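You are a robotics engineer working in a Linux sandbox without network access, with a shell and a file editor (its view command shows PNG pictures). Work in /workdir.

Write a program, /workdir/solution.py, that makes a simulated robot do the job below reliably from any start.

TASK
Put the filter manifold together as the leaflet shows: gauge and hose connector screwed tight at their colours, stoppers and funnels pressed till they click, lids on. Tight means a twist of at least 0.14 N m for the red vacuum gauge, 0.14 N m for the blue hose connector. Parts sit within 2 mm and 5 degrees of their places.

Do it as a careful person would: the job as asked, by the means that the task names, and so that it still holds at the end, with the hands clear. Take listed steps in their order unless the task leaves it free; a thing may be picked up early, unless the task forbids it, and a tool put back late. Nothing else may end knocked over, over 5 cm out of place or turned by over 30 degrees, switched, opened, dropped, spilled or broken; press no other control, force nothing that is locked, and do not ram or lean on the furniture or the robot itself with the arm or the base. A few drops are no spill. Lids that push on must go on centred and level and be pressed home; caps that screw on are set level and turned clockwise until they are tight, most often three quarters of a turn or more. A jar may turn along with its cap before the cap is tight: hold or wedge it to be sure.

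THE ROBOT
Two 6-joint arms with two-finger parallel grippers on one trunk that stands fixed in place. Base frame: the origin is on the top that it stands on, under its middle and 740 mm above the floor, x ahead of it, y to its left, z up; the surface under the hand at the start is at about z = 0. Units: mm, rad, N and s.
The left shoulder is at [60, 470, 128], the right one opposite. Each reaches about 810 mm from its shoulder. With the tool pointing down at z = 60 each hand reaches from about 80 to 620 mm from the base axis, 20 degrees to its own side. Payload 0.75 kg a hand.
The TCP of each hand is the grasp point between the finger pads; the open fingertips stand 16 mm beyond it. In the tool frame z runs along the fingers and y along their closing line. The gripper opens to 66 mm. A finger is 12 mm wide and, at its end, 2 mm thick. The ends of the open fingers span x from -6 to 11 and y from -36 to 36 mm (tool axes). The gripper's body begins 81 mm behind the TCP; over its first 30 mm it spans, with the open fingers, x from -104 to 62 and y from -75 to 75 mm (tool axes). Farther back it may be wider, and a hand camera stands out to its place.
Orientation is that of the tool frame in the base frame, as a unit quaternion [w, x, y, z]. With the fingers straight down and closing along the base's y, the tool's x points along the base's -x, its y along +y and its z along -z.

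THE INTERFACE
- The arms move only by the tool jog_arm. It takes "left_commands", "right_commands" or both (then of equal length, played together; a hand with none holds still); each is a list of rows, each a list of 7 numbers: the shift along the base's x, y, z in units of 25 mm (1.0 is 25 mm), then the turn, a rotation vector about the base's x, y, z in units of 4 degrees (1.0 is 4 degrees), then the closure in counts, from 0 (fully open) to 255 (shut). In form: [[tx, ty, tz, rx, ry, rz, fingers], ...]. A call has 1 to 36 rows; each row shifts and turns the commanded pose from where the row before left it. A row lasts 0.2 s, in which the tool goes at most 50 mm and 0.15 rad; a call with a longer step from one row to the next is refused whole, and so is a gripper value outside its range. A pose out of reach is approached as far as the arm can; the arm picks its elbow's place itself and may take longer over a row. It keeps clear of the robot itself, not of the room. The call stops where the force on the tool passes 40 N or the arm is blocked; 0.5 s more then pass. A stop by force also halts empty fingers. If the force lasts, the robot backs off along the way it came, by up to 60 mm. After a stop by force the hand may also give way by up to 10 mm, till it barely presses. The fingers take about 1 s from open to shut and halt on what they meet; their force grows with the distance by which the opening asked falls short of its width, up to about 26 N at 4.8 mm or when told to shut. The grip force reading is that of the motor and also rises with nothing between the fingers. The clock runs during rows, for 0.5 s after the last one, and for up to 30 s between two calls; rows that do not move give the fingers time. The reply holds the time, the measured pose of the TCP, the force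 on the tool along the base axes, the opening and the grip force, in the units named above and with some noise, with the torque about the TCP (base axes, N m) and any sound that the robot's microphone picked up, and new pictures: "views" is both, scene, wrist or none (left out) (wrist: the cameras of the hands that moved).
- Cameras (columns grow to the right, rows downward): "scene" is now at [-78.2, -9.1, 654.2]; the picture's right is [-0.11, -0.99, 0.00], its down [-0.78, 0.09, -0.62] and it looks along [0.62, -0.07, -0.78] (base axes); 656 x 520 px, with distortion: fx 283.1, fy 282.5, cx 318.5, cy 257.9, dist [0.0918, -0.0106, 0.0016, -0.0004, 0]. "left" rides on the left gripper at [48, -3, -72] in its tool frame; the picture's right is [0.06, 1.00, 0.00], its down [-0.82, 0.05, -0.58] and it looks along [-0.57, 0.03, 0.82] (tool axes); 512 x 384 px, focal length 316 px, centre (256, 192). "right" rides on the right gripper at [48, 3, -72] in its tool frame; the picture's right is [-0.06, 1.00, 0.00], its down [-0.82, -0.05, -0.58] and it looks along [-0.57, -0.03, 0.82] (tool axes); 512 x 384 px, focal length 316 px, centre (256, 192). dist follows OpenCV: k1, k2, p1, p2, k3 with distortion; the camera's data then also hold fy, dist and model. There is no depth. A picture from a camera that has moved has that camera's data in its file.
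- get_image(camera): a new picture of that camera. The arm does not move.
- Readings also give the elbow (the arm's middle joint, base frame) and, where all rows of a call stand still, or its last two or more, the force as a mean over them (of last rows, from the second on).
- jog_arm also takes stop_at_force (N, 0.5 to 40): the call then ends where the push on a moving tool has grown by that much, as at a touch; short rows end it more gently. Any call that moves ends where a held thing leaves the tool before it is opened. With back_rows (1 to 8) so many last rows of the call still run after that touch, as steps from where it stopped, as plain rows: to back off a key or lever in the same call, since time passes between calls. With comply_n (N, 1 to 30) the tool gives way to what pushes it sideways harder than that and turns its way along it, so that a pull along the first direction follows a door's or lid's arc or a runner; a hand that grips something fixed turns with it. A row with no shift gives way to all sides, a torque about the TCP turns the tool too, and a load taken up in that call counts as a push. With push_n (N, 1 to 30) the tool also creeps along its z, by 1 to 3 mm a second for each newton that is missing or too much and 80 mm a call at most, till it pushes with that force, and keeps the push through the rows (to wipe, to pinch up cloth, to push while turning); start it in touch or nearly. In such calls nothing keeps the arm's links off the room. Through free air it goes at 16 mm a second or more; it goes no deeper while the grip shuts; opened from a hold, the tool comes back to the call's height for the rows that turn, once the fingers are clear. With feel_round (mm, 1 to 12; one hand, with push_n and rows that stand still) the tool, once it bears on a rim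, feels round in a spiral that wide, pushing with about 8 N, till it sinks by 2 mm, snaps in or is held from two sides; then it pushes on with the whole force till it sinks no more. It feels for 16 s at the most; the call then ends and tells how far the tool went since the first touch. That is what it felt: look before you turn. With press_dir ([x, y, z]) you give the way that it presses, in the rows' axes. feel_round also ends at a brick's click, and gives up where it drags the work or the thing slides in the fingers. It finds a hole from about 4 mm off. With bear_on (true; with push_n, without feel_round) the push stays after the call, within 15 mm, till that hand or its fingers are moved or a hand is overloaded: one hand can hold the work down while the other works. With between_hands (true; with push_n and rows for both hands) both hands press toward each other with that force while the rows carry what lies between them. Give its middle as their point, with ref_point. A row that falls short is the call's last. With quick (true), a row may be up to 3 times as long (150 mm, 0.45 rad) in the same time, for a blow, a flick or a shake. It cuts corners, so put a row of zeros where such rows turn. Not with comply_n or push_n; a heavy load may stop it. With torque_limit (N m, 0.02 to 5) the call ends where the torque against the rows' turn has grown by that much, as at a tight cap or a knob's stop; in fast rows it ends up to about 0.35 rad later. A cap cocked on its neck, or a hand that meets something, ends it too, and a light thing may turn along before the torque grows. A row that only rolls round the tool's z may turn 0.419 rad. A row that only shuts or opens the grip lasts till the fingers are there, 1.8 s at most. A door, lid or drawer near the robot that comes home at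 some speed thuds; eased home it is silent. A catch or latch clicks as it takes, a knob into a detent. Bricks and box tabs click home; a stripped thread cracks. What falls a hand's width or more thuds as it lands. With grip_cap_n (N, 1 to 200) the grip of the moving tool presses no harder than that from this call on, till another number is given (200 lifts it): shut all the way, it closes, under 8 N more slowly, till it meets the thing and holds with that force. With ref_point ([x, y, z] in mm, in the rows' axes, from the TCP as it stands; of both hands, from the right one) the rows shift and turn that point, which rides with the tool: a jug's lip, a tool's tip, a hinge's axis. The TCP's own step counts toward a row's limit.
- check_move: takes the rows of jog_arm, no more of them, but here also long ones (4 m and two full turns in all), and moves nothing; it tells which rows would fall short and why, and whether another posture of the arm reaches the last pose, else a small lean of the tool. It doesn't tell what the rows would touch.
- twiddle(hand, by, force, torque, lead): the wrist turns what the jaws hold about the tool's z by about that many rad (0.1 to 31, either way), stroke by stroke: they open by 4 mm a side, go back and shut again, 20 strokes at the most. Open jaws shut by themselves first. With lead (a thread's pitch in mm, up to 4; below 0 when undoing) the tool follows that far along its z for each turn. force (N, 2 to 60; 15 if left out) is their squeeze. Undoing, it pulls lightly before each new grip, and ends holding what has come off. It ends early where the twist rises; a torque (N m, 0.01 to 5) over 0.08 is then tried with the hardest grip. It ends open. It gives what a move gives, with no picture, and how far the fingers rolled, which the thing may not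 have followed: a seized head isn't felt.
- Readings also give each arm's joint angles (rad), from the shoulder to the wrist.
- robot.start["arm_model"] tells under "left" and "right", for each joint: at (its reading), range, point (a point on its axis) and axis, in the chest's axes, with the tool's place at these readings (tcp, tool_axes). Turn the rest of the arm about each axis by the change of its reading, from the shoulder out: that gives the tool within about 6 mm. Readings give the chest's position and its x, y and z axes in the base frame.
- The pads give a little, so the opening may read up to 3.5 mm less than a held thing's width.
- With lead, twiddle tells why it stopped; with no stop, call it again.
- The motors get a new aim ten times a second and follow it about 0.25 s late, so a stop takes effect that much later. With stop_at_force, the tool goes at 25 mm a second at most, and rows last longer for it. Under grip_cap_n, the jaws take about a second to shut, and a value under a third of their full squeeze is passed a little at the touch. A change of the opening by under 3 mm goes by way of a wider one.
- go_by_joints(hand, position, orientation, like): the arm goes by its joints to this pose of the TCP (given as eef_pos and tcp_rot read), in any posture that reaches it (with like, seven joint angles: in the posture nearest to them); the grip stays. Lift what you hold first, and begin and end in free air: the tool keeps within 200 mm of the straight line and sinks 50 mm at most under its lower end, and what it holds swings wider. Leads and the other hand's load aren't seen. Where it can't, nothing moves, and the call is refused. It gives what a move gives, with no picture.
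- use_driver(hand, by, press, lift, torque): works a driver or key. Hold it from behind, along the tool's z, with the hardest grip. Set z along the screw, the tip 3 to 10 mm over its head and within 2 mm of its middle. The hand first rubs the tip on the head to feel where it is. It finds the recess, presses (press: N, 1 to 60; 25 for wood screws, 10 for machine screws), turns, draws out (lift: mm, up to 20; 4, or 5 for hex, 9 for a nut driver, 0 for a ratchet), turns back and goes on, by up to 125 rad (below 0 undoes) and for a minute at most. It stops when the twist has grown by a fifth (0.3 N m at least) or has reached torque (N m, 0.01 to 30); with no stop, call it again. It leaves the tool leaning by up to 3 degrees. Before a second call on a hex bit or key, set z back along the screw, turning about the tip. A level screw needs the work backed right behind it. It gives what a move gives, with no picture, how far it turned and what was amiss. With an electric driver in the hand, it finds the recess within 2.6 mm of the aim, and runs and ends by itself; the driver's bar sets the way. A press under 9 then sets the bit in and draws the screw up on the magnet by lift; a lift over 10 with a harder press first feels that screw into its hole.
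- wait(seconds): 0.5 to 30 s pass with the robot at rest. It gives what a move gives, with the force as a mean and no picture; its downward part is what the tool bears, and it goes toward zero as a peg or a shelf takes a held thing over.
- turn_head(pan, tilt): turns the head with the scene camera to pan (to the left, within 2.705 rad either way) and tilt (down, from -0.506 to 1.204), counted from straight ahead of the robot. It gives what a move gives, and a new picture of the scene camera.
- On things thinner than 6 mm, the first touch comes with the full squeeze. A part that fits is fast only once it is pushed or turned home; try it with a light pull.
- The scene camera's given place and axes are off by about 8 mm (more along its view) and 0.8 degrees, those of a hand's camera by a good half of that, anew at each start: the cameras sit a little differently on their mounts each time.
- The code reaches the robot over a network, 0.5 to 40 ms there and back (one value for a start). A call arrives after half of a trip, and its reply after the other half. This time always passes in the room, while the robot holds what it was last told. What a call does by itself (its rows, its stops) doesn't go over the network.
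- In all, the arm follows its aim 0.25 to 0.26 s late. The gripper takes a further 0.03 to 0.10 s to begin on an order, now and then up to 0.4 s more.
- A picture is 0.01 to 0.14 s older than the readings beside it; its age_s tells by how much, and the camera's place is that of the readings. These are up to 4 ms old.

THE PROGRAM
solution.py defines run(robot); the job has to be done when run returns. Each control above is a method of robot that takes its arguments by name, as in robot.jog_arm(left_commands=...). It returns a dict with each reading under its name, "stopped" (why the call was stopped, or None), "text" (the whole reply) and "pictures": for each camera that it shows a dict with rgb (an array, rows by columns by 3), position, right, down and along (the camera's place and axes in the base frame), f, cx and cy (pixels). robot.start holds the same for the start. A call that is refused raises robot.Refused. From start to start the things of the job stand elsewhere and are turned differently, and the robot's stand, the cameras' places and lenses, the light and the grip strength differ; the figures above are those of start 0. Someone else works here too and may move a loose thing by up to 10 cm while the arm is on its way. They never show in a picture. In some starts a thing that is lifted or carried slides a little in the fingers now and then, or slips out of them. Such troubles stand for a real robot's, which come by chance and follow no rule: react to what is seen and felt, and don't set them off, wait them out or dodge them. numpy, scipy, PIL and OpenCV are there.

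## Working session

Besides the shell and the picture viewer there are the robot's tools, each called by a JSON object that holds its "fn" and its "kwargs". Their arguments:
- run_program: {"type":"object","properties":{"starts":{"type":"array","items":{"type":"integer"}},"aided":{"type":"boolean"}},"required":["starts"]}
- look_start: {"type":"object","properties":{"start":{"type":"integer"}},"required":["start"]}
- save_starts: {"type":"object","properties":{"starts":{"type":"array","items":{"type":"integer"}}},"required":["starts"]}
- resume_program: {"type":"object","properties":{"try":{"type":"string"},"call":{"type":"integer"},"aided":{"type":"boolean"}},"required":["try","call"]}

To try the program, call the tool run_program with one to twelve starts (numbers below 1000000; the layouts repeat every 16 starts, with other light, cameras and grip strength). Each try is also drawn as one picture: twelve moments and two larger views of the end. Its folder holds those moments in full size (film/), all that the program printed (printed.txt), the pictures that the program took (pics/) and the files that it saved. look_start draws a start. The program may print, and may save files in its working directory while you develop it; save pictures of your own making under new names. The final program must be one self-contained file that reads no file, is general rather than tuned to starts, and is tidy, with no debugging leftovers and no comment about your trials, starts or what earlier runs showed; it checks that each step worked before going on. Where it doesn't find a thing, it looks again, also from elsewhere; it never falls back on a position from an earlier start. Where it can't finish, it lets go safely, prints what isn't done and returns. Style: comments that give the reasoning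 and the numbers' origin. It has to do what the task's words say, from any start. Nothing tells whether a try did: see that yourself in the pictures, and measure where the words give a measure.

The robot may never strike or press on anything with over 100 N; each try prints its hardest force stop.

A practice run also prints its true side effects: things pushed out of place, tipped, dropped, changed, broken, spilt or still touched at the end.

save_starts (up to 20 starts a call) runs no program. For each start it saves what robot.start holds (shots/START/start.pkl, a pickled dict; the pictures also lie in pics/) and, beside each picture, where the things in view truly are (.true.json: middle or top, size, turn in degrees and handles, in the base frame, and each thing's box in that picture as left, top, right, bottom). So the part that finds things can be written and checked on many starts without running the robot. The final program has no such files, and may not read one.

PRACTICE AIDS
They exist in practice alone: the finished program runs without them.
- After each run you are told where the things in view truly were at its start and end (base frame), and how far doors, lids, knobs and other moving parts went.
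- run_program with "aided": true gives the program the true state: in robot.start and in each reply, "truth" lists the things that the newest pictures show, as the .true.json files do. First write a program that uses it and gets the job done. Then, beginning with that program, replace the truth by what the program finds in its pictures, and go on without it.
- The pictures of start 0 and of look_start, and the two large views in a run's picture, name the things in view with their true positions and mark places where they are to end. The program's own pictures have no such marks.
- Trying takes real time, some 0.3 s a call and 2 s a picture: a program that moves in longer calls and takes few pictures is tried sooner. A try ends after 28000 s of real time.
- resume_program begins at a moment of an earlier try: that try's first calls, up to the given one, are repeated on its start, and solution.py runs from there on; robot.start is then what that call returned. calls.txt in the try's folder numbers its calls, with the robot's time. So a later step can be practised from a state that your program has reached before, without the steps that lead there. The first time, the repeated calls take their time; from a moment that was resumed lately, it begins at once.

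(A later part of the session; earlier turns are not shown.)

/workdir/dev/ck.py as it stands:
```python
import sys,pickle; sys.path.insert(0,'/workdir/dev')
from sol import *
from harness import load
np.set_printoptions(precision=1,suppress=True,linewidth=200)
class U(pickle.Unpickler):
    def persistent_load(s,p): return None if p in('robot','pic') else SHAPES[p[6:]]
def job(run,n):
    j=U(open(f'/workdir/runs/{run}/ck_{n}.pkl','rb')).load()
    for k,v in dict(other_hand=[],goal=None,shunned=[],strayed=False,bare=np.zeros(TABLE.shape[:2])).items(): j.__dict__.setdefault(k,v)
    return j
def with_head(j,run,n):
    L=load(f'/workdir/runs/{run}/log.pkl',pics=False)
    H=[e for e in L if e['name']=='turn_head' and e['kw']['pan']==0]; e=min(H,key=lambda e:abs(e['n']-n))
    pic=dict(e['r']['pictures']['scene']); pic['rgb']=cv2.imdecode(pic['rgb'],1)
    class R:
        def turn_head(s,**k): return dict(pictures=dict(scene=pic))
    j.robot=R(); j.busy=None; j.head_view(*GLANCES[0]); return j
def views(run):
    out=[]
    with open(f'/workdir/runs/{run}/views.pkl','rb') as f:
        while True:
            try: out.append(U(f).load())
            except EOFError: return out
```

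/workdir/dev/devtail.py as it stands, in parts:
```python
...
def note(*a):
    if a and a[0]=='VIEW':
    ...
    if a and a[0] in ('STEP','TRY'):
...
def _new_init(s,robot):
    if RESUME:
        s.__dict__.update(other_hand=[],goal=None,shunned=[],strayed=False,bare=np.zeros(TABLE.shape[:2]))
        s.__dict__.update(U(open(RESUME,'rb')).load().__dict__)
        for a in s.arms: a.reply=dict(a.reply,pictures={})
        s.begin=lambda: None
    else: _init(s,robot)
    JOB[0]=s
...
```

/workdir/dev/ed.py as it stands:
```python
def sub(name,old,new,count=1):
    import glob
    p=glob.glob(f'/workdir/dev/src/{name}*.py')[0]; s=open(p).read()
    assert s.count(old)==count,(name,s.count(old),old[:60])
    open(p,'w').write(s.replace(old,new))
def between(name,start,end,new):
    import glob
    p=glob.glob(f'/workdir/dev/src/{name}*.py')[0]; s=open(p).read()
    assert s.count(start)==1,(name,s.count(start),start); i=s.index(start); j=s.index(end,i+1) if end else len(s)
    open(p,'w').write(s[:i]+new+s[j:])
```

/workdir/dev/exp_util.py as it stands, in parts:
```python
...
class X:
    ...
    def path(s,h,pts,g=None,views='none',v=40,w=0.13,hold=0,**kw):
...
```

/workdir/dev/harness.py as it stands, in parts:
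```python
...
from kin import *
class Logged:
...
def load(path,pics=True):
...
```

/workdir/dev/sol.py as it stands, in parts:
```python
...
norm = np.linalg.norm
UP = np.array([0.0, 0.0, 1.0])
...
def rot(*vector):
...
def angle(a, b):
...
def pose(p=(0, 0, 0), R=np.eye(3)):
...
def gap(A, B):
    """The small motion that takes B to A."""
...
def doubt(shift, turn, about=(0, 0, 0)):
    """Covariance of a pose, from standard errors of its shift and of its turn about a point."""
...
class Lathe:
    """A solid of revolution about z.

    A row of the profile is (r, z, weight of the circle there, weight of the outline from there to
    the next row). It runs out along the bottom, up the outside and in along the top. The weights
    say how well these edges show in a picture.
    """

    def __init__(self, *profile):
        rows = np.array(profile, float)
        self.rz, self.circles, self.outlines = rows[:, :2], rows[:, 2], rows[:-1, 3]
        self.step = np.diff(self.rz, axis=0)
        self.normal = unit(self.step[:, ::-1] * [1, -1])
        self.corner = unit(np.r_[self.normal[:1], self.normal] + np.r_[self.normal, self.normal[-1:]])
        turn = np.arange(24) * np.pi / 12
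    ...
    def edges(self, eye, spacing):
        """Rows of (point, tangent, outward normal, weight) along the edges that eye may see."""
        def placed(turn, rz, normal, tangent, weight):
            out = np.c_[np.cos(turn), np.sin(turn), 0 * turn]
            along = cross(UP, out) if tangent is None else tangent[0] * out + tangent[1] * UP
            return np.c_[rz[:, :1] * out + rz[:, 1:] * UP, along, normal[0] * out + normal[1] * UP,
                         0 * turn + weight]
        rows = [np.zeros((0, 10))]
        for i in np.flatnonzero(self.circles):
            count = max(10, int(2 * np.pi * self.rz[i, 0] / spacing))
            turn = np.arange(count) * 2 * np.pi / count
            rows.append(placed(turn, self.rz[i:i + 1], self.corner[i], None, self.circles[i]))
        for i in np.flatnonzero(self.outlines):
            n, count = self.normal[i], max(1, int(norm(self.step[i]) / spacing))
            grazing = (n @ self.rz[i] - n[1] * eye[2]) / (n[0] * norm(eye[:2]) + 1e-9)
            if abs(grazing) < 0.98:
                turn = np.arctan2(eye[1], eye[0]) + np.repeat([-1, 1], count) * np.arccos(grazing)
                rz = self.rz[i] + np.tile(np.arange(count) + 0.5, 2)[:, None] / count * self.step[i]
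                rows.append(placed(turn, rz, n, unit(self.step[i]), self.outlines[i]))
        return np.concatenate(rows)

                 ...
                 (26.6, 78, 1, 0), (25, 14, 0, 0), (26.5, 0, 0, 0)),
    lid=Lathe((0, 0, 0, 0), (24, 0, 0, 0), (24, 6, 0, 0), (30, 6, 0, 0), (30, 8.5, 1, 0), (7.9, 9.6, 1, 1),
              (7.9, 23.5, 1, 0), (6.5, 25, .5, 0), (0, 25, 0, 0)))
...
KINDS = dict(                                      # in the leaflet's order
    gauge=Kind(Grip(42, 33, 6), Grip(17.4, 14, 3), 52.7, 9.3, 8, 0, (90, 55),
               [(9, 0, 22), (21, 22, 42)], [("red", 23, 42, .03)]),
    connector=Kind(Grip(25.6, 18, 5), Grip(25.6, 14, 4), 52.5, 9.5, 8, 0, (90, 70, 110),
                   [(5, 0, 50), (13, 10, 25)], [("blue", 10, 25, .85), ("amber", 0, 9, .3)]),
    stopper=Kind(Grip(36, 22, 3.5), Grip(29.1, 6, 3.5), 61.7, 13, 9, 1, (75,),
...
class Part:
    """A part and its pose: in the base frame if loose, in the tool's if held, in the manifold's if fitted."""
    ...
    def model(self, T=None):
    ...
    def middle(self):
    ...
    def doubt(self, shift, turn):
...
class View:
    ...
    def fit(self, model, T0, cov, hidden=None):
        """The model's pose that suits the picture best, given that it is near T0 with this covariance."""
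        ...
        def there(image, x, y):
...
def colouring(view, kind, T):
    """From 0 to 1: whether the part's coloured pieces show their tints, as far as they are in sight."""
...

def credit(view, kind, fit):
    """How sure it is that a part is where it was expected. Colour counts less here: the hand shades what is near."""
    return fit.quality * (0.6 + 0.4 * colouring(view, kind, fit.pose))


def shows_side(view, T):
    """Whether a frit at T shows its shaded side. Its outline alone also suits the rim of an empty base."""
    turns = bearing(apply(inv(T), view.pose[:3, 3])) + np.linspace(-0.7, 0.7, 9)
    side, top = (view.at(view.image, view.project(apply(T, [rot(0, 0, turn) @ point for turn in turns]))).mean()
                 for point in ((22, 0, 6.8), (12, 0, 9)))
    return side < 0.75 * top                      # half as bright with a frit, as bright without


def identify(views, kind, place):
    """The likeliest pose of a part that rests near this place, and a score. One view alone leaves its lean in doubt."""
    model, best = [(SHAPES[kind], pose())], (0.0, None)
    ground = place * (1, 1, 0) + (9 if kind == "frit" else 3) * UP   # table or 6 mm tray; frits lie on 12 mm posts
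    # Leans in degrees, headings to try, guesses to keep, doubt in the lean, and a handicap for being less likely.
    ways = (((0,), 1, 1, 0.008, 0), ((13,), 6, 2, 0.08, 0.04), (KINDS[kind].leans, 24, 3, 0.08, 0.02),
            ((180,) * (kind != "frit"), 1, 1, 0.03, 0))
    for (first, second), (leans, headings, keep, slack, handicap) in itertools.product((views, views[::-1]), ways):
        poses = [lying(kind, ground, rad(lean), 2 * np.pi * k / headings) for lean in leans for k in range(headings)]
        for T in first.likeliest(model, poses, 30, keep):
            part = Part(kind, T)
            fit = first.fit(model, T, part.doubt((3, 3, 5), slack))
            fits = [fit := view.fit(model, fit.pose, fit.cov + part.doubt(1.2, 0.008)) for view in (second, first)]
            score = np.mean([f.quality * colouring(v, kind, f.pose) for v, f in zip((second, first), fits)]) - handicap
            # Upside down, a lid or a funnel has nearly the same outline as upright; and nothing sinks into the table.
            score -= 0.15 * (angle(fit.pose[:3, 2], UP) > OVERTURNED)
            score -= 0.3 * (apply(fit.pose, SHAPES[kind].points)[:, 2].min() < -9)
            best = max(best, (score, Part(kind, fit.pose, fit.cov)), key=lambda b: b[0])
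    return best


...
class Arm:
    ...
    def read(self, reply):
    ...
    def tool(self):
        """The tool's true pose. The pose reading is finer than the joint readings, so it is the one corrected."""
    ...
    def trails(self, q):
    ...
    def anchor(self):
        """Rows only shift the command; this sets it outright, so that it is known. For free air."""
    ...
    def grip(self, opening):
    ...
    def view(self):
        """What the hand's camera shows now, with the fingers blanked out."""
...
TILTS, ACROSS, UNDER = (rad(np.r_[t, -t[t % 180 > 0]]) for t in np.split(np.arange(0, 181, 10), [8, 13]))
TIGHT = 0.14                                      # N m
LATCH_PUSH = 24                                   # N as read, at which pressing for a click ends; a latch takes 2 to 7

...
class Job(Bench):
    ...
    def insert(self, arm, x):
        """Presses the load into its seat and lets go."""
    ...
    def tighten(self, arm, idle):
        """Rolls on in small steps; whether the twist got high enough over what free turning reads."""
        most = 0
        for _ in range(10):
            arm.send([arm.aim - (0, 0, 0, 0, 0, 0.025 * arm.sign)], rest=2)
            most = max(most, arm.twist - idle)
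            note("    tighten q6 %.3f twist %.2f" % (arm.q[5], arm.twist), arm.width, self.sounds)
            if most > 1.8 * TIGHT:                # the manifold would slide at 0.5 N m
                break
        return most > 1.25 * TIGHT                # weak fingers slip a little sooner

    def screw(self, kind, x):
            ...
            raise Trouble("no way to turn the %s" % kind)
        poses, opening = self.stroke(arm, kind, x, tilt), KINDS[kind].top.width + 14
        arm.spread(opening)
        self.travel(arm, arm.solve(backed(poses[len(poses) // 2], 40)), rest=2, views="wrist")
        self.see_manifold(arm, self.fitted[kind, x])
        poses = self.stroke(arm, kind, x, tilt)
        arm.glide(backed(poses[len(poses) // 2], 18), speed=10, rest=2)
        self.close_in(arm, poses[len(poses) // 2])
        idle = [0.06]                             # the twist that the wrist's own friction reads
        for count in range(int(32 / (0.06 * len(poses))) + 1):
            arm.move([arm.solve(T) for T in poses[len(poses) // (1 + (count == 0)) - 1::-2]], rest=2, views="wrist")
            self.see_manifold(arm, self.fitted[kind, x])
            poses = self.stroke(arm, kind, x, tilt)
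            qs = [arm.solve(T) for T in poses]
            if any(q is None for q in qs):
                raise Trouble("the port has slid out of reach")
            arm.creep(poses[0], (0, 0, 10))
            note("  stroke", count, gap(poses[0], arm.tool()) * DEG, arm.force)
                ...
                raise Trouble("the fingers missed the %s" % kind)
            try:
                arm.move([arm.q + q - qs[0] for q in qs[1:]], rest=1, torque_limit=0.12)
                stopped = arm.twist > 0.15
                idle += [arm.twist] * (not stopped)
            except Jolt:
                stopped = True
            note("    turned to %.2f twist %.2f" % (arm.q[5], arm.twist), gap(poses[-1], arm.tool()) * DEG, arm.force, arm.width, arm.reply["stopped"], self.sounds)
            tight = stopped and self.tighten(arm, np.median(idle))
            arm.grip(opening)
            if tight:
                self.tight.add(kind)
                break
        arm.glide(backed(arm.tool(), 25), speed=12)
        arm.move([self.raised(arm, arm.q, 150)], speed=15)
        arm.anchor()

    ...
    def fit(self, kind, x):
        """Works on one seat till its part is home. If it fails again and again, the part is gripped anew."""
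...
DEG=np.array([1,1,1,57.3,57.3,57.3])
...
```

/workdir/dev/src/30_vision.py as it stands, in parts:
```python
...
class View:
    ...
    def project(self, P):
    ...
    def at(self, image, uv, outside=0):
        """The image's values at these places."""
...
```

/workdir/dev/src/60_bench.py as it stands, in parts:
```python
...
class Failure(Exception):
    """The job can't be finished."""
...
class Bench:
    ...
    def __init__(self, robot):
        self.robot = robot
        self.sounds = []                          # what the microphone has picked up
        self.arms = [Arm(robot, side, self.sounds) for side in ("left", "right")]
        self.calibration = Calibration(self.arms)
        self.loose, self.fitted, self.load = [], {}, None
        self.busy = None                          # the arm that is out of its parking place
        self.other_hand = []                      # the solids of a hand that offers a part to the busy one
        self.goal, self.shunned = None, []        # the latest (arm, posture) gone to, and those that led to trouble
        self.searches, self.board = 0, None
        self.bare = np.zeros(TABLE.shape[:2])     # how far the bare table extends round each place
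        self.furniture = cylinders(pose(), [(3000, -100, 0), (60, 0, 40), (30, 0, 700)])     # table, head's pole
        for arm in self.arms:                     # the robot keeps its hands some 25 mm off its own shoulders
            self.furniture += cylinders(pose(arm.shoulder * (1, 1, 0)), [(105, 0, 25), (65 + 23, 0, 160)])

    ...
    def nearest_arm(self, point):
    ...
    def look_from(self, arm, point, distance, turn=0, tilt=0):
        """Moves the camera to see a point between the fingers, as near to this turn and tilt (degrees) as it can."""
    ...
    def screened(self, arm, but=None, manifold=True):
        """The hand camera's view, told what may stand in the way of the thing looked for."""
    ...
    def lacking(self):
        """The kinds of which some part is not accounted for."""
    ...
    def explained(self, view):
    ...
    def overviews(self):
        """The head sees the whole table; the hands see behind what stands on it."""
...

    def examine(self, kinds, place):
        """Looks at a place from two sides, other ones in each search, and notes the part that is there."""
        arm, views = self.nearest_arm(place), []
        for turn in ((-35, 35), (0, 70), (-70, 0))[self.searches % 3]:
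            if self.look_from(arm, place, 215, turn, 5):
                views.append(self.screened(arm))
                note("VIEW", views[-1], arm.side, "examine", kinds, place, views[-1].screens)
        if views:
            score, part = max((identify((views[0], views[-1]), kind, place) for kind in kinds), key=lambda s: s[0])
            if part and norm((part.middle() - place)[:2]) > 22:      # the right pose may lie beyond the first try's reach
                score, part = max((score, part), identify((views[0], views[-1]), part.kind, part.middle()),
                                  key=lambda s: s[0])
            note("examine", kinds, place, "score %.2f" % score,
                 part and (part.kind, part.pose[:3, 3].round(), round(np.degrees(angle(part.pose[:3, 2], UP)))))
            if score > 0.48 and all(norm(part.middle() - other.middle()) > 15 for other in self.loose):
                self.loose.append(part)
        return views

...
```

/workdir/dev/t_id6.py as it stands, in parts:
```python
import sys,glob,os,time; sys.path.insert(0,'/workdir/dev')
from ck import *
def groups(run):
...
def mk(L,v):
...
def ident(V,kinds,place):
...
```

View /workdir/tmp/a.png

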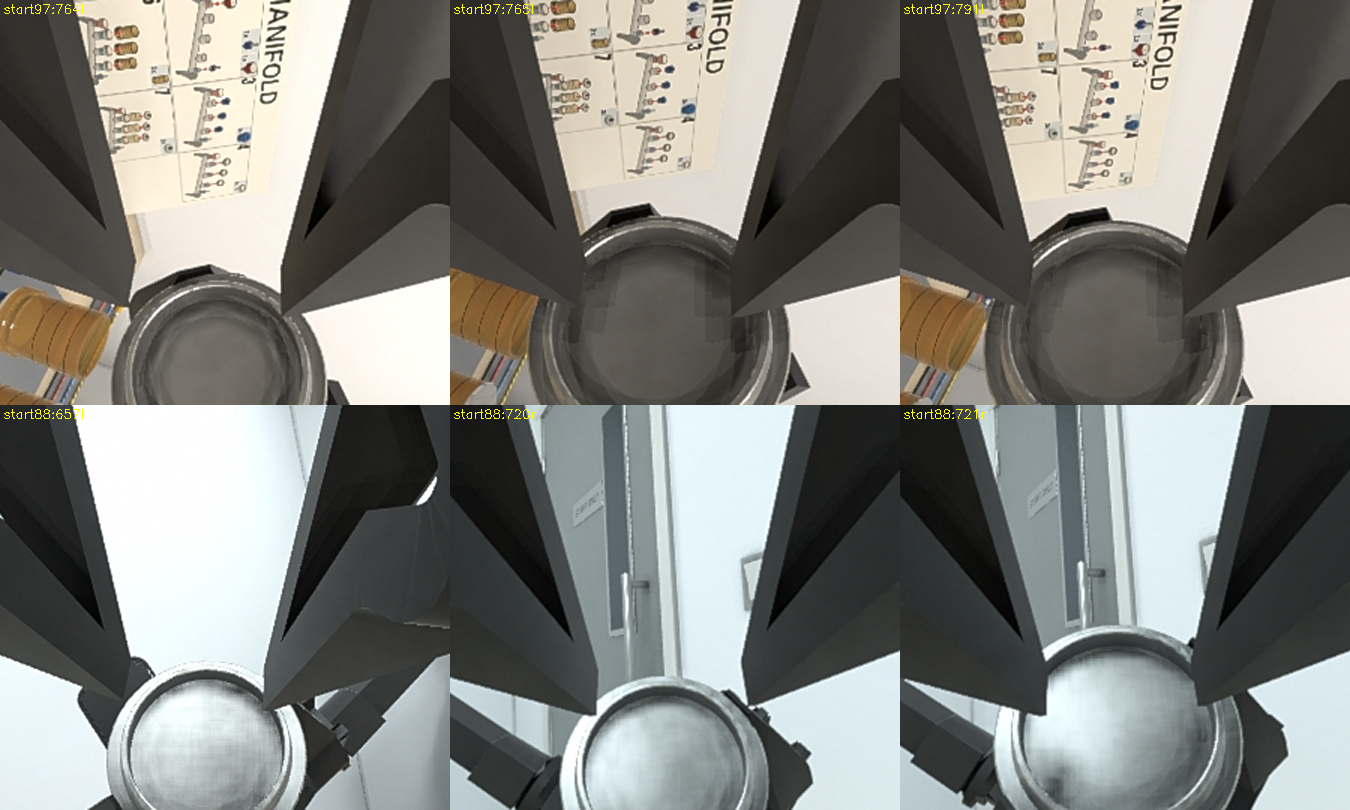

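```bash
cd /workdir; cat > tmp/e.py <<'E'
import sys; sys.path.insert(0,'/workdir/dev')
from ed import *
sub('20_shapes','''    say how well these edges show in a picture.
''','''    say how well these edges show in a picture; a circle with a negative one shows only from below.
''')
sub('20_shapes','''        for i in np.flatnonzero(self.circles):
''','''        circles = abs(self.circles) if eye[2] < 0 else self.circles.clip(0)
        for i in np.flatnonzero(circles):
''')
sub('20_shapes','None, self.circles[i]))','None, circles[i]))')
sub('20_shapes','lid=Lathe((0, 0, 0, 0), (24, 0, 0, 0), (24, 6, 0, 0), (30, 6, 0, 0),','lid=Lathe((0, 0, 0, 0), (23.3, 0, -1, 0), (24, 6, 0, 0), (30, 6, -1, 0),')
sub('35_finding','''            score = np.mean([f.quality * colouring(v, kind, f.pose) for v, f in zip((second, first), fits)]) - handicap
''','''            score = np.mean([f.quality * colouring(v, kind, f.pose) * min(f.count / 50, 1)   # a scrap suits anything
                             for v, f in zip((second, first), fits)]) - handicap
''')
between('35_finding','def credit(','def shows_side','''def credit(view, kind, fit):
    """How sure it is that a part is where it was expected. The hand shades what is near, and white most of all."""
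    weight = 0 if KINDS[kind].marks[0][0] == "white" else 0.4
    return fit.quality * (1 - weight + weight * colouring(view, kind, fit.pose))


''')
E
python tmp/e.py; python dev/build.py; cat > dev/t_under.py <<'E'
from ck import *
for run,ck,side,ns in (('021_start97',754,'left',(764,765,791)),('020_start88',646,'left',(657,658)),('020_start88',646,'right',(720,721))):
    j=job(run,ck); L={e['n']:e for e in load(f'/workdir/runs/{run}/log.pkl',pics=False)}; arm=j.arms[side=='right']
    for n in ns:
        r=dict(L[n]['r']); pic=dict(r['pictures'][side]); pic['rgb']=cv2.imdecode(pic['rgb'],1); r['pictures']={side:pic}; arm.read(r); v=arm.view()
        c=np.array(max((t for t in r['truth'] if 'lid' in t['name']),key=lambda t:t['centre'][2])['centre']); z=arm.tool()[:3,2]
        R=arm.tool()[:3,:3]; p=Part('lid',pose(c-12.5*z,R)); out=[]
        for r0 in (22,22.7,23.3,24,25,25.7):
            S=Lathe((0,0,0,0),(r0,0,-1,0),(26,6,0,0),(30,6,-1,0),(30,8.5,1,0),(7.9,9.6,1,1),(7.9,23.5,1,0),(0,25,0,0))
            f=v.fit([(S,pose())],p.pose,p.doubt(3,.05)); out.append('%.1f:%.2f'%(r0,f.quality))
        print(run,n,*out,f.count,gap(f.pose,p.pose)*DEG)
E
cd dev; python t_under.py; cat > t_lid.py <<'E'
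from t_id6 import *
import sol
for run in sys.argv[1:]:
    L,G=groups(run); out=[]
    for vs in G:
        if 'lid' in vs[0]['rest'][2] and len(vs[0]['rest'][2])==1:
            V=[mk(L,v) for v in vs]; score,part=ident(V,['lid'],vs[0]['rest'][3])
            inv_=max(np.mean([(f:=v.fit(part.model(pose()),T,Part('lid',T).doubt((3,3,5),.08))).quality*min(f.count/50,1) for v in V]) for T in [part.pose@pose((0,0,z),rot(np.pi,0,0)) for z in (14.5,9,20)])
            out.append('%.2f/%.0f inv %.2f'%(score,np.degrees(angle(part.pose[:3,2],UP)),inv_))
    print(run,' | '.join(out),flush=True)
E
export OMP_NUM_THREADS=1; python t_lid.py 021_start97 020_start88 020_start81 020_start94
```

```text
021_start97 764 22.0:0.64 22.7:0.76 23.3:0.77 24.0:0.67 25.0:0.72 25.7:0.67 123 [-1.3 -1.2  1.6  0.9  0.   4.6]
021_start97 765 22.0:0.58 22.7:0.70 23.3:0.79 24.0:0.66 25.0:0.62 25.7:0.65 164 [-0.3  0.6  0.5 -3.  -0.1 -1.4]
021_start97 791 22.0:0.56 22.7:0.63 23.3:0.76 24.0:0.67 25.0:0.59 25.7:0.67 164 [-0.5  1.   1.4 -1.5 -0.3 -3.5]
020_start88 657 22.0:0.59 22.7:0.63 23.3:0.59 24.0:0.74 25.0:0.55 25.7:0.62 150 [ 1.7 -5.6 -1.  -0.1 -0.5  0.6]
020_start88 658 22.0:0.63 22.7:0.61 23.3:0.77 24.0:0.72 25.0:0.66 25.7:0.60 151 [ 2.2 -5.2 -1.7 -3.  -1.7 -0.1]
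020_start88 720 22.0:0.63 22.7:0.64 23.3:0.64 24.0:0.64 25.0:0.61 25.7:0.63 142 [ 3.6  0.5 -0.6  1.8 -0.6  0.6]
020_start88 721 22.0:0.59 22.7:0.61 23.3:0.64 24.0:0.69 25.0:0.60 25.7:0.57 157 [ 3.5  1.  -1.1  3.1 -1.5  0.1]
021_start97 0.85/1 inv 0.54 | 0.85/0 inv 0.54 | 0.80/8 inv 0.54 | 0.84/1 inv 0.53 | 0.87/0 inv 0.52
020_start88 0.88/0 inv 0.54 | 0.88/0 inv 0.54 | 0.88/0 inv 0.54
020_start81 0.89/0 inv 0.55 | 0.89/0 inv 0.54 | 0.86/8 inv 0.56 | 0.87/8 inv 0.53
020_start94 0.87/0 inv 0.53 | 0.88/0 inv 0.53 | 0.87/0 inv 0.53 | 0.87/0 inv 0.52
```

```bash
cd /workdir; cat > tmp/e.py <<'E'
import sys; sys.path.insert(0,'/workdir/dev')
from ed import *
between('60_bench','    def examine(',None,'''    def examine(self, kinds, tint, place):
        """Looks at a clue from two sides, other ones in each search, and notes the part that is there."""
        arm, views = self.nearest_arm(place), []
        for turn in ((-35, 35), (0, 70), (-70, 0))[self.searches % 3]:
            if self.look_from(arm, place, 215, turn, 5):
                views.append(self.screened(arm))
                note("VIEW", views[-1], arm.side, "examine", kinds, place, views[-1].screens)
        if views:
            pair = views[0], views[-1]
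            score, part = max((identify(pair, kind, place) for kind in kinds), key=lambda s: s[0])
            if part and norm((part.middle() - place)[:2]) > 22:      # the right pose may have been out of range
                score, part = max((score, part), identify(pair, part.kind, part.middle()), key=lambda s: s[0])
            note("examine", kinds, place, "score %.2f" % score,
                 part and (part.kind, part.pose[:3, 3].round(), round(np.degrees(angle(part.pose[:3, 2], UP)))))
            # Parts score from 0.55 up, other things up to 0.45.
            if score > 0.48 and all(norm(part.middle() - other.middle()) > 15 for other in self.loose):
                self.loose.append(part)
            if score < 0.6:
                self.duds.append((tint, place))
        return views

    def search(self, wanted):
        """Looks for all parts that are not accounted for, from more and more places till a wanted one is known."""
        for second_round in (False, True):
            for overview in self.overviews():
                clues, examined = self.clues(overview), [] if second_round else self.duds.copy()
                while clues:
                    clues.sort(key=lambda clue: clue[0] + 0.35 * (self.nearest_arm(clue[2]) is self.busy))
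                    _, tint, place, view = clues.pop()
                    kinds = [kind for kind in self.lacking()       # a lid that lies on its knob shows only steel
                             if KINDS[kind].marks[0][0] == tint or (kind, tint) == ("lid", "white")]
                    if (kinds and all(t != tint or norm(p - place) > 25 for t, p in examined)
                            and not view.at(self.explained(view), view.project(place[None]))[0]):
                        examined.append((tint, place))
                        for closer in self.examine(kinds, tint, place):
                            clues += [clue for clue in self.clues(closer, 0.7) if norm(clue[2] - place) < 70]
                self.searches += 1
                if any(part.kind == wanted for part in self.loose):
                    return
        raise Failure("no %s is to be found" % wanted)

''')
sub('60_bench','''        self.searches, self.board = 0, None
''','''        self.searches, self.duds = 0, []          # duds: the tints and places of clues that led to nothing sure
        self.board = None
''')
E
python tmp/e.py; tail -c 50 tmp/src_020/60_bench.py | od -c | tail -3; sed -i 's/shunned=\[\],strayed/shunned=[],duds=[],strayed/' dev/devtail.py dev/ck.py; python dev/build.py
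for r in "021_start103 153 280" "021_start102 21 260"; do set -- $r; awk -v a=$2 -v b=$3 '$1>=a && $1<=b' runs/$1/notes.txt | grep "screw\|stroke\|turned\|tighten\|TROUBLE\|inspect" | sed 's/stopped in row/STOP/; s/(right hand).*//; s/array//g' | cut -c1-125 | awk '/tighten/{printf "%s ", $6; next}{print}'; done
```

```text
0000040   o   u   n   d   "       %       w   a   n   t   e   d   )  \n
0000060  \n  \n
0000062
153 inspect gauge -138.3 ['0.77', '0.80'] colour 1.00 [([ 0.8,  0.4, -0.1]), ([ 0.9,  0.6, -0.1])] ['0.5', '0.8']
176 inspect connector 138.3 ['0.65', '0.66'] colour 0.98 [([-0.9, -0.1,  5. ]), ([-1.5, -0.3,  5. ])] ['1.1', '2.0']
176 screw connector right tilt 11 cost 3.5
183   stroke 0 [ 0.3  0.3 -0.8 -0.   0.1 -0. ] [-11.9 -11.2  -2.3]
186     turned to 0.75 twist -0.00 [ 0.7 -0.3  0.1  0.  -0.4 -0. ] [ -9.4 -11.4   0.7] 24.6 None []
190   stroke 1 [ 0.4  0.5 -0.5 -0.1 -0.2 -0.4] [-12.  -11.9  -2.7]
193     turned to 0.74 twist -0.01 [ 0.9 -0.5 -0.2 -0.1 -0.4 -0.2] [ 7.1  7.2 10.3] 24.4 None []
197   stroke 2 [-0.6 -0.3 -1.4 -0.1 -0.1 -1.2] [-9.7 -8.9 -1.3]
200     turned to 0.72 twist 0.01 [ 0.9 -0.8  0.8 -0.4 -0.6 -1.7] [ -9.3 -13.3   0.1] 24.5 None []
204   stroke 3 [ 0.4  0.4  0.6  0.3 -0.2  0. ] [-2.7 -2.2  1.4]
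207     turned to 0.75 twist 0.05 [-0.2  2.3  2.6 -0.1 -0.1  0.1] [-12.2 -16.7  -0.4] 24.5 None []
211   stroke 4 [-1.1 -0.5 -1.6 -0.2  0.2 -0.7] [-6.2 -5.1 -1.6]
214     turned to 0.73 twist 0.06 [-0.2  0.4  0.4 -0.3 -0.4 -1.1] [ -9.6 -12.1  -0.9] 24.3 None []
218   stroke 5 [-0.1  0.1 -1.8 -0.2  0.1 -0.2] [-4.2 -4.2  1.4]
221     turned to 0.75 twist 0.05 [ 0.5 -0.  -1.4 -0.3 -0.  -0.3] [3.1 4.2 3.8] 24.5 None []
225   stroke 6 [-0.2 -0.6 -0.8 -0.3  0.3 -0. ] [2.7 2.7 2.4]
228     turned to 0.75 twist -0.02 [ 0.3 -0.2  0.  -0.  -0.1 -0.1] [-11.3 -13.4  -0.3] 24.5 None []
232   stroke 7 [-0.3  0.5 -0.4 -0.  -0.2  0.1] [-13.1 -13.5  -1.9]
235     turned to 0.75 twist 0.04 [ 0.6  2.5 -0.1  0.1 -0.1 -0.3] [-12.  -14.9  -1. ] 24.3 None []
239   stroke 8 [ 0.5 -0.2  0.6  0.1 -0.2 -0.3] [-12.5 -12.7  -2.9]
242     turned to 0.74 twist 0.03 [ 0.   4.1  1.   0.3 -0.6 -0.3] [-12.3 -15.4  -0.5] 24.6 None []
246   stroke 9 [ 0.9 -1.  -0.5  0.3 -0.4 -1.3] [-13.5 -11.9  -2.4]
249     turned to 0.74 twist 0.01 [-1.2  2.1  0.2  0.5 -0.8 -0.6] [-8.  -9.9  1.7] 24.6 None []
253   stroke 10 [-2.1 -2.1  0.1 -0.5  0.2 -0.6] [-5.5 -4.1  0.3]
256     turned to 0.74 twist 0.06 [-3.8  2.7  0.7 -0.1 -0.4 -0.3] [-13.  -18.   -0.5] 24.4 None []
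260   stroke 11 [-0.1 -0.8 -0.2  0.2 -0.1 -0.7] [-12.7 -11.7  -2.8]
263     turned to 0.74 twist 0.04 [ 0.   2.7  0.1  0.8 -0.8 -0.8] [ -7.3 -10.5   1.8] 24.6 None []
267   stroke 12 [ 0.4 -1.2  0.1  0.3 -0.4 -0.7] [-12.6 -10.5  -3. ]
270     turned to 0.72 twist 0.23 [-0.8  2.8  0.2  0.7 -0.7 -1.9] [-10.1 -13.4  -0.5] 24.9 None []
0.20 0.28 0.26 0.29 280 inspect connector 138.3 ['0.68', '0.70'] colour 0.97 [([-1.6, -0.1,  0.8]), ([-2.3, -0.2,  1. ])] ['1.3', '2.2']
89 inspect gauge -138.3 ['0.86', '0.86'] colour 1.00 [([-0. , -0.2,  5. ]), ([ 0.1, -0.1,  5.1])] ['0.3', '0.2']
89 screw gauge right tilt 7 cost 2.8
96   stroke 0 [-0.5 -0.9 -2.  -0.2  0.2 -0.5] [-2.6 -1.7  1.2]
99     turned to -0.53 twist -0.04 [ -0.6  -0.1  -1.8   0.4   0.  -74.1] [-12.1  -9.4  -6.4] 40.9 STOP 4 
0.06 0.05 0.07 0.08 0.02 0.11 0.04 0.07 0.11 0.09 113   stroke 1 [-1.3  1.2 -4.7 -0.4  0.2 -0.7] [-1.3 -1.   1.2]
116     turned to 0.79 twist 0.07 [ 0.9  0.5 -5.   1.5  0.2 -1.4] [-13.1 -14.5 -13.4] 41.0 None []
120   stroke 2 [ -2.   -0.1 -19.7  -1.6   1.3  -0.2] [-4.8 -4.3 -1.2]
122 TROUBLE gauge -138.3 Trouble('the fingers missed the gauge')
129 inspect gauge -138.3 ['0.86', '0.86'] colour 1.00 [([ 0.1, -0.2,  4.4]), ([ 0.3, -0.1,  4.5])] ['0.3', '0.2']
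129 screw gauge right tilt 11 cost 3.0
136   stroke 0 [-0.7  1.  -0.7  0.1 -0.   0.1] [-11.2 -10.6  -1.7]
139     turned to 0.84 twist 0.01 [ 0.9 -0.6 -0.1 -0.  -0.2 -0.5] [-9.3 -9.2  0.3] 40.9 None []
143   stroke 1 [ 0.5 -0.2 -1.7  0.1  0.1 -0.2] [-6.8 -5.9  0. ]
146     turned to -0.46 twist -0.05 [ -0.5   1.9  -0.6   0.1  -0.5 -69.1] [-9.7 -9.7 -5.6] 40.7 STOP 5 
0.11 0.10 0.12 0.18 0.15 0.15 0.16 0.10 0.15 0.10 160   stroke 2 [-1.9  1.1 -0.6 -0.3 -0.1 -0.3] [-5.  -5.2  0.3]
163     turned to 0.84 twist 0.01 [ 1.4  0.9 -0.8  1.6 -0.  -0.5] [-11.4 -13.4 -11. ] 40.9 None []
167   stroke 3 [ 0.7 -0.1 -3.6 -0.4  0.  -1.1] [1.6 1.2 4.5]
170     turned to -0.35 twist -0.06 [ -0.8   2.   -2.1  -0.    0.  -63. ] [-10.4  -8.4  -6.4] 40.7 STOP 7 
0.12 0.10 0.12 0.20 0.17 0.20 0.19 0.17 0.19 0.17 186 inspect gauge -138.3 ['0.86', '0.89'] colour 1.00 [([-0.1, -0.2,  3.4]), ([-0.1, -0.3,  3.5])] ['0.4', '0.5']
186 screw gauge right tilt 11 cost 3.0
193   stroke 0 [-0.2 -0.2  0.1 -0.   0.1 -0.1] [-11.5 -10.4  -1.9]
196     turned to 0.84 twist 0.06 [ 0.5 -0.5  0.5 -0.3  0.1 -0.4] [-8.4 -9.2 -0.6] 40.7 None []
200   stroke 1 [ 0.4  0.1 -0.4  0.1 -0.2 -0.2] [-10.   -7.8   0. ]
203     turned to 0.84 twist -0.02 [ 1.1 -0.5 -0.2 -0.2 -0.  -0. ] [-7.8 -9.6 -0.4] 40.8 None []
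207   stroke 2 [ 0.8 -0.4 -0.  -0.2 -0.2 -0.3] [-10.6  -9.8  -2.6]
210     turned to 0.84 twist -0.05 [ 0.8 -0.7  0.  -0.2 -0.2 -0.2] [-10.5 -11.7   0.4] 40.8 None []
214   stroke 3 [ 0.1  0.5  0.4  0.2 -0.1 -0.1] [-11.1  -9.6  -1.8]
217     turned to 0.84 twist 0.06 [ 1.9 -0.6  0.6 -0.1  0.3 -0.7] [-7.  -6.5 -0.2] 40.7 None []
221   stroke 4 [-0.3  0.4  0.2  0.1 -0.3 -0.2] [-11.   -8.9  -2.6]
224     turned to 0.84 twist 0.03 [ 1.1  1.3  0.9  0.5 -0.6 -0.3] [-12.  -14.8   0.9] 40.7 None []
228   stroke 5 [-0.1 -0.3  0.   0.4 -0.1 -1. ] [-5.  -5.  -0.4]
231     turned to 0.83 twist -0.01 [ 0.8 -1.3  0.   0.5 -0.7 -0.8] [-2.9 -5.6  0.5] 40.4 None []
235   stroke 6 [0.2 0.8 0.2 0.1 0.1 0.1] [-11.1  -9.7  -2.7]
238     turned to 0.85 twist -0.03 [ 2.2 -0.5  0.5  0.6 -0.1 -0.2] [-11.6 -11.1   1.5] 40.3 None []
242   stroke 7 [-0.1 -0.4  0.3 -0.   0.1 -0.2] [-1.9 -2.1  1.1]
245     turned to 0.84 twist -0.03 [ 0.7 -1.1  0.3  0.1 -0.1 -0.3] [ -8.1 -10.7  -0.2] 40.7 None []
249   stroke 8 [ 1.1  0.   0.8 -0.  -0.2 -0.3] [-10.1  -9.9  -1.7]
252     turned to 0.63 twist -0.22 [  1.1  -0.2   1.1   0.3  -0.3 -11.8] [7.1 9.2 7.4] 40.4 STOP 22 
0.08 0.29 260 inspect gauge -138.3 ['0.84', '0.85'] colour 1.00 [([-0. , -0.2,  0.4]), ([-0. , -0.2,  0.4])] ['0.4', '0.5']
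```

```bash
cd /workdir; cat > dev/t_scr.py <<'E'
from ck import *
run,ck,side,a,b=sys.argv[1],int(sys.argv[2]),sys.argv[3],int(sys.argv[4]),int(sys.argv[5])
j=job(run,ck); arm=j.arms[side=='right']; L={e['n']:e for e in load(f'/workdir/runs/{run}/log.pkl',pics=False)}
print('trail',arm.trail*1e3,arm.trails(np.delete(L[a]['r'][side+'_joint angles'],2))*1e3)
np.set_printoptions(precision=3)
for n in range(a,b+1):
    e=L[n]; r=e['r']; rows=np.array(e['kw'].get(side+'_commands',[[0]*7]))
    print(n,len(rows),(rows[:,:3].sum(0)*25).round(1),'q',np.delete(r[side+'_joint angles'],2),'z %.1f'%r[side+'_eef_pos'][2],np.array(r[side+'_ft_force']).round(0),'%.0f'%r[side+'_width'],(r['stopped'] or '')[:20])
E
cd dev; ls ../runs/021_start102/ck_* | sed 's/.*ck_//' | sort -n | head -8 | tr '\n' ' '; python t_scr.py 021_start102 126 right 94 121
```

```text
21.pkl 74.pkl 88.pkl 128.pkl 185.pkl 259.pkl 260.pkl 270.pkl Traceback (most recent call last):
  File "/workdir/dev/t_scr.py", line 3, in <module>
    j=job(run,ck); arm=j.arms[side=='right']; L={e['n']:e for e in load(f'/workdir/runs/{run}/log.pkl',pics=False)}
  File "/workdir/dev/ck.py", line 8, in job
    j=U(open(f'/workdir/runs/{run}/ck_{n}.pkl','rb')).load()
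        ~~~~^^^^^^^^^^^^^^^^^^^^^^^^^^^^^^^^^^^^^^^^
FileNotFoundError: [Errno 2] No such file or directory: '/workdir/runs/021_start102/ck_126.pkl'
```

```bash
cd /workdir/dev; python t_scr.py 021_start102 128 right 94 121 | grep -v "^10[1-8] "; echo; python t_scr.py 021_start103 175 right 228 249 2>&1 | tail -23
```

```text
trail [[  0.8   2.9  13.6   0.4  -6.3   2.1]
 [ -3.9 -12.1  -0.8  -5.5 -12.6  -4.9]] [[  0.8 -17.2  13.6   0.4  -6.3   2.1]
 [ -3.9 -55.1  -0.8  -5.5 -12.6  -4.9]]
94 2 [ 3.4 -3.3 -3.6] q [0.78  0.838 0.712 0.026 1.478 0.07 ] z 92.5 [4. 3. 3.] 56 
95 8 [2.3 1.9 5. ] q [ 0.756  0.876  0.621  0.099  1.548 -0.62 ] z 98.2 [-12. -12.  -3.] 56 
96 2 [-1.5 -0.8 -2.9] q [ 0.756  0.878  0.623  0.103  1.552 -0.688] z 97.3 [-3. -2.  1.] 56 
97 3 [0 0 0] q [ 0.756  0.878  0.621  0.105  1.553 -0.688] z 97.1 [-12. -10.  -0.] 41 
98 1 [0 0 0] q [ 0.756  0.878  0.621  0.105  1.553 -0.688] z 97.1 [-10.  -9.   0.] 41 
99 25 [-1.7  4.7  4.3] q [ 0.764  0.867  0.642  0.082  1.536 -0.527] z 97.0 [-12.  -9.  -6.] 41 stopped in row 4 (ri
100 3 [0. 0. 0.] q [ 0.763  0.862  0.653  0.084  1.529 -0.515] z 96.9 [-1. -0.  0.] 41 
109 3 [0. 0. 0.] q [ 0.766  0.862  0.649  0.075  1.529 -0.291] z 97.0 [7. 8. 7.] 41 
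110 3 [0 0 0] q [ 0.766  0.862  0.648  0.073  1.532 -0.284] z 98.2 [-9. -7. -4.] 56 
111 1 [0 0 0] q [ 0.766  0.862  0.646  0.073  1.534 -0.284] z 98.3 [-7. -8. -2.] 56 
112 22 [ 4.3 -1.9  9.3] q [ 0.747  0.85   0.627  0.119  1.541 -0.693] z 112.9 [-13. -11.  -3.] 56 
113 4 [ -5.2  -0.2 -17.2] q [ 0.75   0.869  0.628  0.11   1.555 -0.698] z 100.1 [-1. -1.  1.] 56 
114 3 [0 0 0] q [ 0.752  0.869  0.628  0.11   1.555 -0.698] z 100.0 [ 8.  8. 13.] 41 
115 1 [0 0 0] q [ 0.752  0.869  0.63   0.11   1.555 -0.698] z 100.0 [ 8.  6. 12.] 41 
116 26 [ 1.3  1.7 20.4] q [ 0.82   0.89   0.586 -0.079  1.593  0.791] z 99.7 [-13. -14. -13.] 41 
117 3 [0 0 0] q [ 0.82   0.89   0.579 -0.084  1.593  0.794] z 102.1 [-2. -3. -3.] 56 
118 1 [0 0 0] q [ 0.82   0.89   0.579 -0.084  1.593  0.794] z 102.4 [-3. -2. -3.] 56 
119 15 [ 2.3 -1.9 -3.5] q [ 0.749  0.833  0.656  0.113  1.532 -0.691] z 114.0 [-12. -12.  -3.] 56 
120 2 [-1.2 -0.1  3.1] q [ 0.749  0.834  0.649  0.108  1.538 -0.691] z 115.1 [-5. -4. -1.] 56 
121 3 [0 0 0] q [ 0.756  0.838  0.634  0.106  1.555 -0.688] z 117.1 [-11.  -9.  -2.] 0 

 [ -2.3 -55.4  -9.4   1.6  -2.3   1.1]]
228 25 [-1.6  0.6 -0.7] q [ 0.862  0.913  0.609 -0.089  1.484  0.752] z 81.6 [-11. -13.  -0.] 24 
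229 3 [0 0 0] q [ 0.862  0.922  0.609 -0.089  1.482  0.754] z 77.4 [8. 9. 1.] 39 
230 1 [0 0 0] q [ 0.862  0.92   0.609 -0.089  1.482  0.754] z 77.4 [ 8. 10.  1.] 39 
231 15 [ 4.4 -3.9  2.5] q [ 0.768  0.899  0.632  0.176  1.471 -0.789] z 84.8 [-13. -12.  -3.] 39 
232 2 [-1.7  2.8 -1.4] q [ 0.768  0.916  0.602  0.176  1.491 -0.785] z 84.1 [-13. -14.  -2.] 39 
233 3 [0 0 0] q [ 0.77   0.92   0.593  0.173  1.497 -0.785] z 84.3 [ 6.  6. 13.] 24 
234 1 [0 0 0] q [ 0.77   0.92   0.595  0.173  1.496 -0.785] z 84.3 [ 6.  5. 11.] 24 
235 25 [-2.6  0.7 -0.7] q [ 0.859  0.897  0.641 -0.091  1.47   0.749] z 81.7 [-12. -15.  -1.] 24 
236 3 [0 0 0] q [ 0.859  0.902  0.642 -0.091  1.464  0.749] z 77.7 [9. 9. 3.] 39 
237 1 [0 0 0] q [ 0.859  0.902  0.642 -0.091  1.464  0.749] z 77.6 [8. 9. 2.] 39 
238 15 [ 4.4 -3.4  1.9] q [ 0.766  0.894  0.642  0.176  1.466 -0.791] z 85.3 [-12. -11.  -3.] 39 
239 2 [ 0.5 -1.  -1.6] q [ 0.766  0.901  0.637  0.176  1.471 -0.792] z 83.0 [-12. -13.  -3.] 39 
240 3 [0 0 0] q [ 0.764  0.902  0.634  0.18   1.475 -0.794] z 82.9 [-12. -11.   1.] 24 
241 1 [0 0 0] q [ 0.764  0.902  0.632  0.18   1.475 -0.794] z 82.9 [-12. -10.   0.] 24 
242 25 [-4.6  1.6 -2. ] q [ 0.85   0.887  0.663 -0.084  1.464  0.744] z 80.7 [-12. -15.  -0.] 25 
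243 3 [0 0 0] q [ 0.85   0.89   0.654 -0.08   1.471  0.744] z 80.7 [1. 1. 0.] 40 
244 1 [0 0 0] q [ 0.85   0.89   0.654 -0.08   1.471  0.744] z 80.7 [1. 1. 0.] 40 
245 15 [ 4.1 -3.4  2.8] q [ 0.761  0.887  0.654  0.178  1.466 -0.792] z 84.9 [-11. -10.  -2.] 40 
246 2 [ 0.3 -1.9 -1.1] q [ 0.759  0.894  0.646  0.178  1.48  -0.808] z 84.2 [-14. -12.  -2.] 40 
247 3 [0 0 0] q [ 0.759  0.894  0.646  0.178  1.475 -0.81 ] z 84.2 [3. 4. 6.] 25 
248 1 [0 0 0] q [ 0.759  0.894  0.646  0.18   1.475 -0.81 ] z 84.2 [3. 4. 7.] 25 
249 25 [-3.5  1.9 -1.8] q [ 0.845  0.89   0.649 -0.084  1.48   0.737] z 81.5 [ -8. -10.   2.] 25 
```

```bash
cd /workdir; cat > tmp/e.py <<'E'
import sys; sys.path.insert(0,'/workdir/dev')
from ed import *
sub('70_job','''        """Rolls on in small steps; whether the twist got high enough over what free turning reads."""''','''        """Rolls on in small steps, and returns how high the twist got over what free turning reads."""''')
sub('70_job','''            if most > 1.8 * TIGHT:                # the manifold would slide at 0.5 N m
                break
        return most > 1.25 * TIGHT                # weak fingers slip a little sooner
''','''            if most > FIRM:
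                break
        return most
''')
sub('70_job','''TIGHT = 0.14                                      # N m
''','''TIGHT, FIRM = 0.14, 0.25                          # N m: as asked, and as aimed for; at 0.5 the manifold would slide
''')
sub('70_job','''        idle = [0.06]                             # the twist that the wrist's own friction reads
''','''        idle, twists = [0.06], [0, 0]             # what the wrist's own friction reads, and what each stroke reached
''')
sub('70_job','''            tight = stopped and self.tighten(arm, np.median(idle))
            arm.grip(opening)
            if tight:
                self.tight.add(kind)
                break
''','''            twists.append(self.tighten(arm, np.median(idle)) if stopped else 0)
            arm.grip(opening)
            # Weak fingers slip a little short of the aim. A hand that merely binds reads as much, but not every time.
            if twists[-1] > FIRM or min(twists[-3:]) > 1.25 * TIGHT:
                self.tight.add(kind)
                break
            if stopped:
                arm.anchor()
''')
E
python tmp/e.py; python dev/build.py
awk '$1>=155 && $1<=232' runs/021_start98/notes.txt | grep -v "TRY\|travel.*spare [0-9]" | sed 's/array//g' | cut -c1-135 | awk '/lower/{c++; if(c%3) next} {print}' | head -70;  awk '$1>=400 && $1<=412' runs/021_start98/notes.txt | cut -c1-135
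```

```text
155   manifold q 0.70 n 188 [-0.   0.3  0.   0.1 -0.  -0. ] [263.  -26.6]
155 inspect gauge -138.3 ['0.84', '0.85'] colour 1.00 [([-0.1, -0.2,  0.5]), ([0.1, 0.1, 0.7])] ['0.6', '0.5']
155 check 0 0
155 STEP connector 138.3 clock 558.5
155 plan direct 11.6 ('right', ([ 127., -345.,   13.]), 60)
157 plan by [  60. -135.    0.] 11.1 + 3.0 ('right', 60)
157 plan by [ 135. -180.    0.] 11.3 + 3.0 ('right', 60)
157 plan by [ 210. -105.    0.] 11.6 + 3.0 ('right', 60)
157 plan by [150. 120.   0.] 11.0 + 3.0 ('right', 60)
157 plan by [225.  60.   0.] inf + 3.0 None
157 plan by [ 60. 120.   0.] 11.0 + 3.0 ('right', 60)
157 pick connector right tilt 60
158   part connector q 0.62 n 102 colour 1.00 [-0.3 -1.1  0.5 -1.3 -1.4  0.1] at [ 126.8 -346.2   13.6]
159   part connector q 0.59 n 127 colour 1.00 [-0.1  0.2  0.4  0.2 -0.1  0.2] at [ 126.7 -346.    13.9]
162   closed in [-0.3 -1.  -0.7 -0.1  0.3  0. ] [0.  1.3 3.2]
164   gripped 24.7
165   load ['0.59', '0.59'] mid [ 5.7 -0.   9.5] slid [ 1.1 -0.  -0.9] axis [-51.1  -0.6 -25.8] w 24.7
166   load ['0.58', '0.58'] mid [6.  0.1 9.1] slid [ 0.3  0.2 -0.5] axis [-51.6  -0.4 -25. ] w 24.7
166   manifold q 0.75 n 179 [-0.5 -0.1 -1.   0.1  0.2 -0. ] [263.4 -26.9]
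167   load ['0.57', '0.59'] mid [6.  0.1 9.1] slid [-0. -0.  0.] axis [-51.5  -0.4 -25. ] w 24.7
167   manifold q 0.72 n 181 [-0.2 -0.5 -0.5 -0.1  0.2 -0. ] [263.5 -26.9]
169     lower [ 1.5  0.3 20.3  0.  -0.2 -0.5] [1.4 0.6 3.1] []
172     lower [-0.2 -1.4  9.1 -0.5  0.2  0.1] [ 0.1 -0.8  3. ] []
175     lower [ 0.1  0.5  9.   0.5 -0.1 -0.1] [-1.5 -4.9 10.6] []
176     ease [ 0.1  0.4  8.6  0.4  0.1 -0.1] [-2.2 -7.4  8.6] []
176 TROUBLE connector 138.3 Trouble('the connector misses its seat')
180   travel right folded height 310 spare -2
182   load ['0.63', '0.61'] mid [ 6.2 -0.1  8.5] slid [ 0.2 -0.2 -0.6] axis [-52.8   0.1 -22.3] w 24.7
182   manifold None None [263.5 -26.9]
183   manifold None None [263.5 -26.9]
184   manifold None None [263.5 -26.9]
185   manifold None None [263.5 -26.9]
188 find manifold (0.6345211910745027, ([264.5, -26.3,  -1.1]))
189   manifold q 0.65 n 163 [-0.3  0.5  1.   0.1  0.1  0. ] [264.6 -26. ]
190   manifold q 0.76 n 178 [ 0.5  0.3 -0.9  0.1 -0.  -0.1] [264.7 -25.7]
191   load ['0.61', '0.59'] mid [ 6.1 -0.1  8.6] slid [-0.1  0.   0.2] axis [-52.7   0.2 -22.5] w 24.7
192   load ['0.64', '0.62'] mid [ 6.3 -0.1  8.4] slid [ 0.2 -0.  -0.2] axis [-52.8   0.3 -22.3] w 24.7
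192   manifold q 0.95 n 15 [ 0.2 -0.5 -0.5 -0.  -0.   0.1] [264.7 -26.4]
194     lower [ 0.5 -1.  17.2  0.2 -0.  -0.2] [1.4 2.2 3.3] []
197     lower [-0.4 -0.3  9.6 -0.3  0.2 -0.4] [-1.5 -4.1  6.1] []
200     ease [-0.5  0.   9.7  0.3  0.1 -0.1] [-3.3 -8.2  4.2] []
200 TROUBLE connector 138.3 Trouble('the connector misses its seat')
205   load ['0.64', '0.58'] mid [5.1 0.2 9.8] slid [-1.2  0.3  1.4] axis [-52.   -0.4 -24. ] w 24.7
205   manifold None None [264.7 -26.4]
206   manifold None None [264.7 -26.4]
207   manifold None None [264.7 -26.4]
208   manifold None None [264.7 -26.4]
209   manifold None None [264.7 -26.4]
212 find manifold (0.6343264096410338, ([264.5, -26.4,  -0.9]))
213   manifold q 0.69 n 162 [ 0.4 -0.3  0.2 -0.1 -0.1  0. ] [264.2 -25.9]
214   manifold q 0.74 n 181 [ 0.9 -0.2 -0.9 -0.  -0.1 -0.1] [264.3 -25.8]
215   load ['0.61', '0.60'] mid [ 5.2 -0.2  9.4] slid [ 0.1 -0.4 -0.4] axis [-52.3   0.5 -23.3] w 24.7
216   load ['0.59', '0.59'] mid [ 4.7  0.2 10.1] slid [-0.5  0.4  0.7] axis [-51.9  -0.3 -24.2] w 24.7
216   manifold q 0.76 n 94 [ 1.1 -2.1 -0.3 -0.1 -0.2 -0.2] [264.6 -26.6]
216     lower [-0.8  2.2 30.   0.8  1.   0.1] [-0.5  1.4  3.5] []
219     lower [-0.1 -1.1 12.5 -0.3  0.1  0.2] [-2.2 -1.1  3.5] []
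222     lower [-0.1 -0.4  7.3 -0.1 -0.1  0.3] [0.5 0.7 3.6] []
226   released [] 0
227   manifold q 0.80 n 145 [ 0.4  0.3  1.1  0.1 -0.1  0. ] [265.1 -26. ]
227 inspect connector 138.3 ['0.65', '0.64'] colour 0.00 [([0.2, 0.4, 5.1]), ([0.6, 1.1, 5.2])] ['0.8', '1.6']
228   manifold q 0.80 n 215 [ 0.3  0.   0.1 -0.   0.  -0. ] [265.6 -26. ]
228 inspect connector 138.3 ['0.68', '0.68'] colour 0.99 [([-0.7,  1. ,  5.2]), ([-1.3,  2.2,  5.7])] ['1.4', '2.2']
228 check 0 0
228 screw connector right tilt 7 cost 2.4
229   manifold q 0.71 n 205 [ 0.2 -0.6  1.3 -0.  -0.2 -0. ] [265.2 -26.1]
400   manifold q 0.66 n 350 [-0.1 -0.1 -0.1 -0.   0.  -0. ] [264.2 -25.8]
400 inspect stopper 0.0 ['0.75', '0.77'] colour 0.99 [array([-0.3,  0.3, -0.9]), array([-0.3,  0.4, -1. ])] ['0.5', '0.6']
400 check 1 1
400 STEP stopper 82.8 clock 1086.3
400 TRY
400 plan direct 1.1 ('left', array([184., 380.,   0.]), -20)
400 pick stopper left tilt -20
400   travel left  height 210 spare 1
401   part stopper q 0.93 n 79 colour 1.00 [-0.9  0.1  1.9  0.3  0.5  0.1] at [183.2 380.5   2.2]
402   part stopper q 0.88 n 93 colour 1.00 [ 0.2  0.5  1.2  0.7 -0.5  0.2] at [183.4 381.    3.4]
404 TROUBLE stopper 82.8 Jolt('out of reach')
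408 TRY
408   travel left  height 210 spare 1
410   travel left  height 125 spare 5
411   travel left  height 210 spare 9
412 examine ['stopper'] [180. 384.  20.] score 0.79 ('stopper', array([184., 381.,   0.]), 17)
412 plan direct 1.1 ('left', array([184., 381.,   0.]), -20)
412 pick stopper left tilt -20
412   travel left  height 170 spare 1
```

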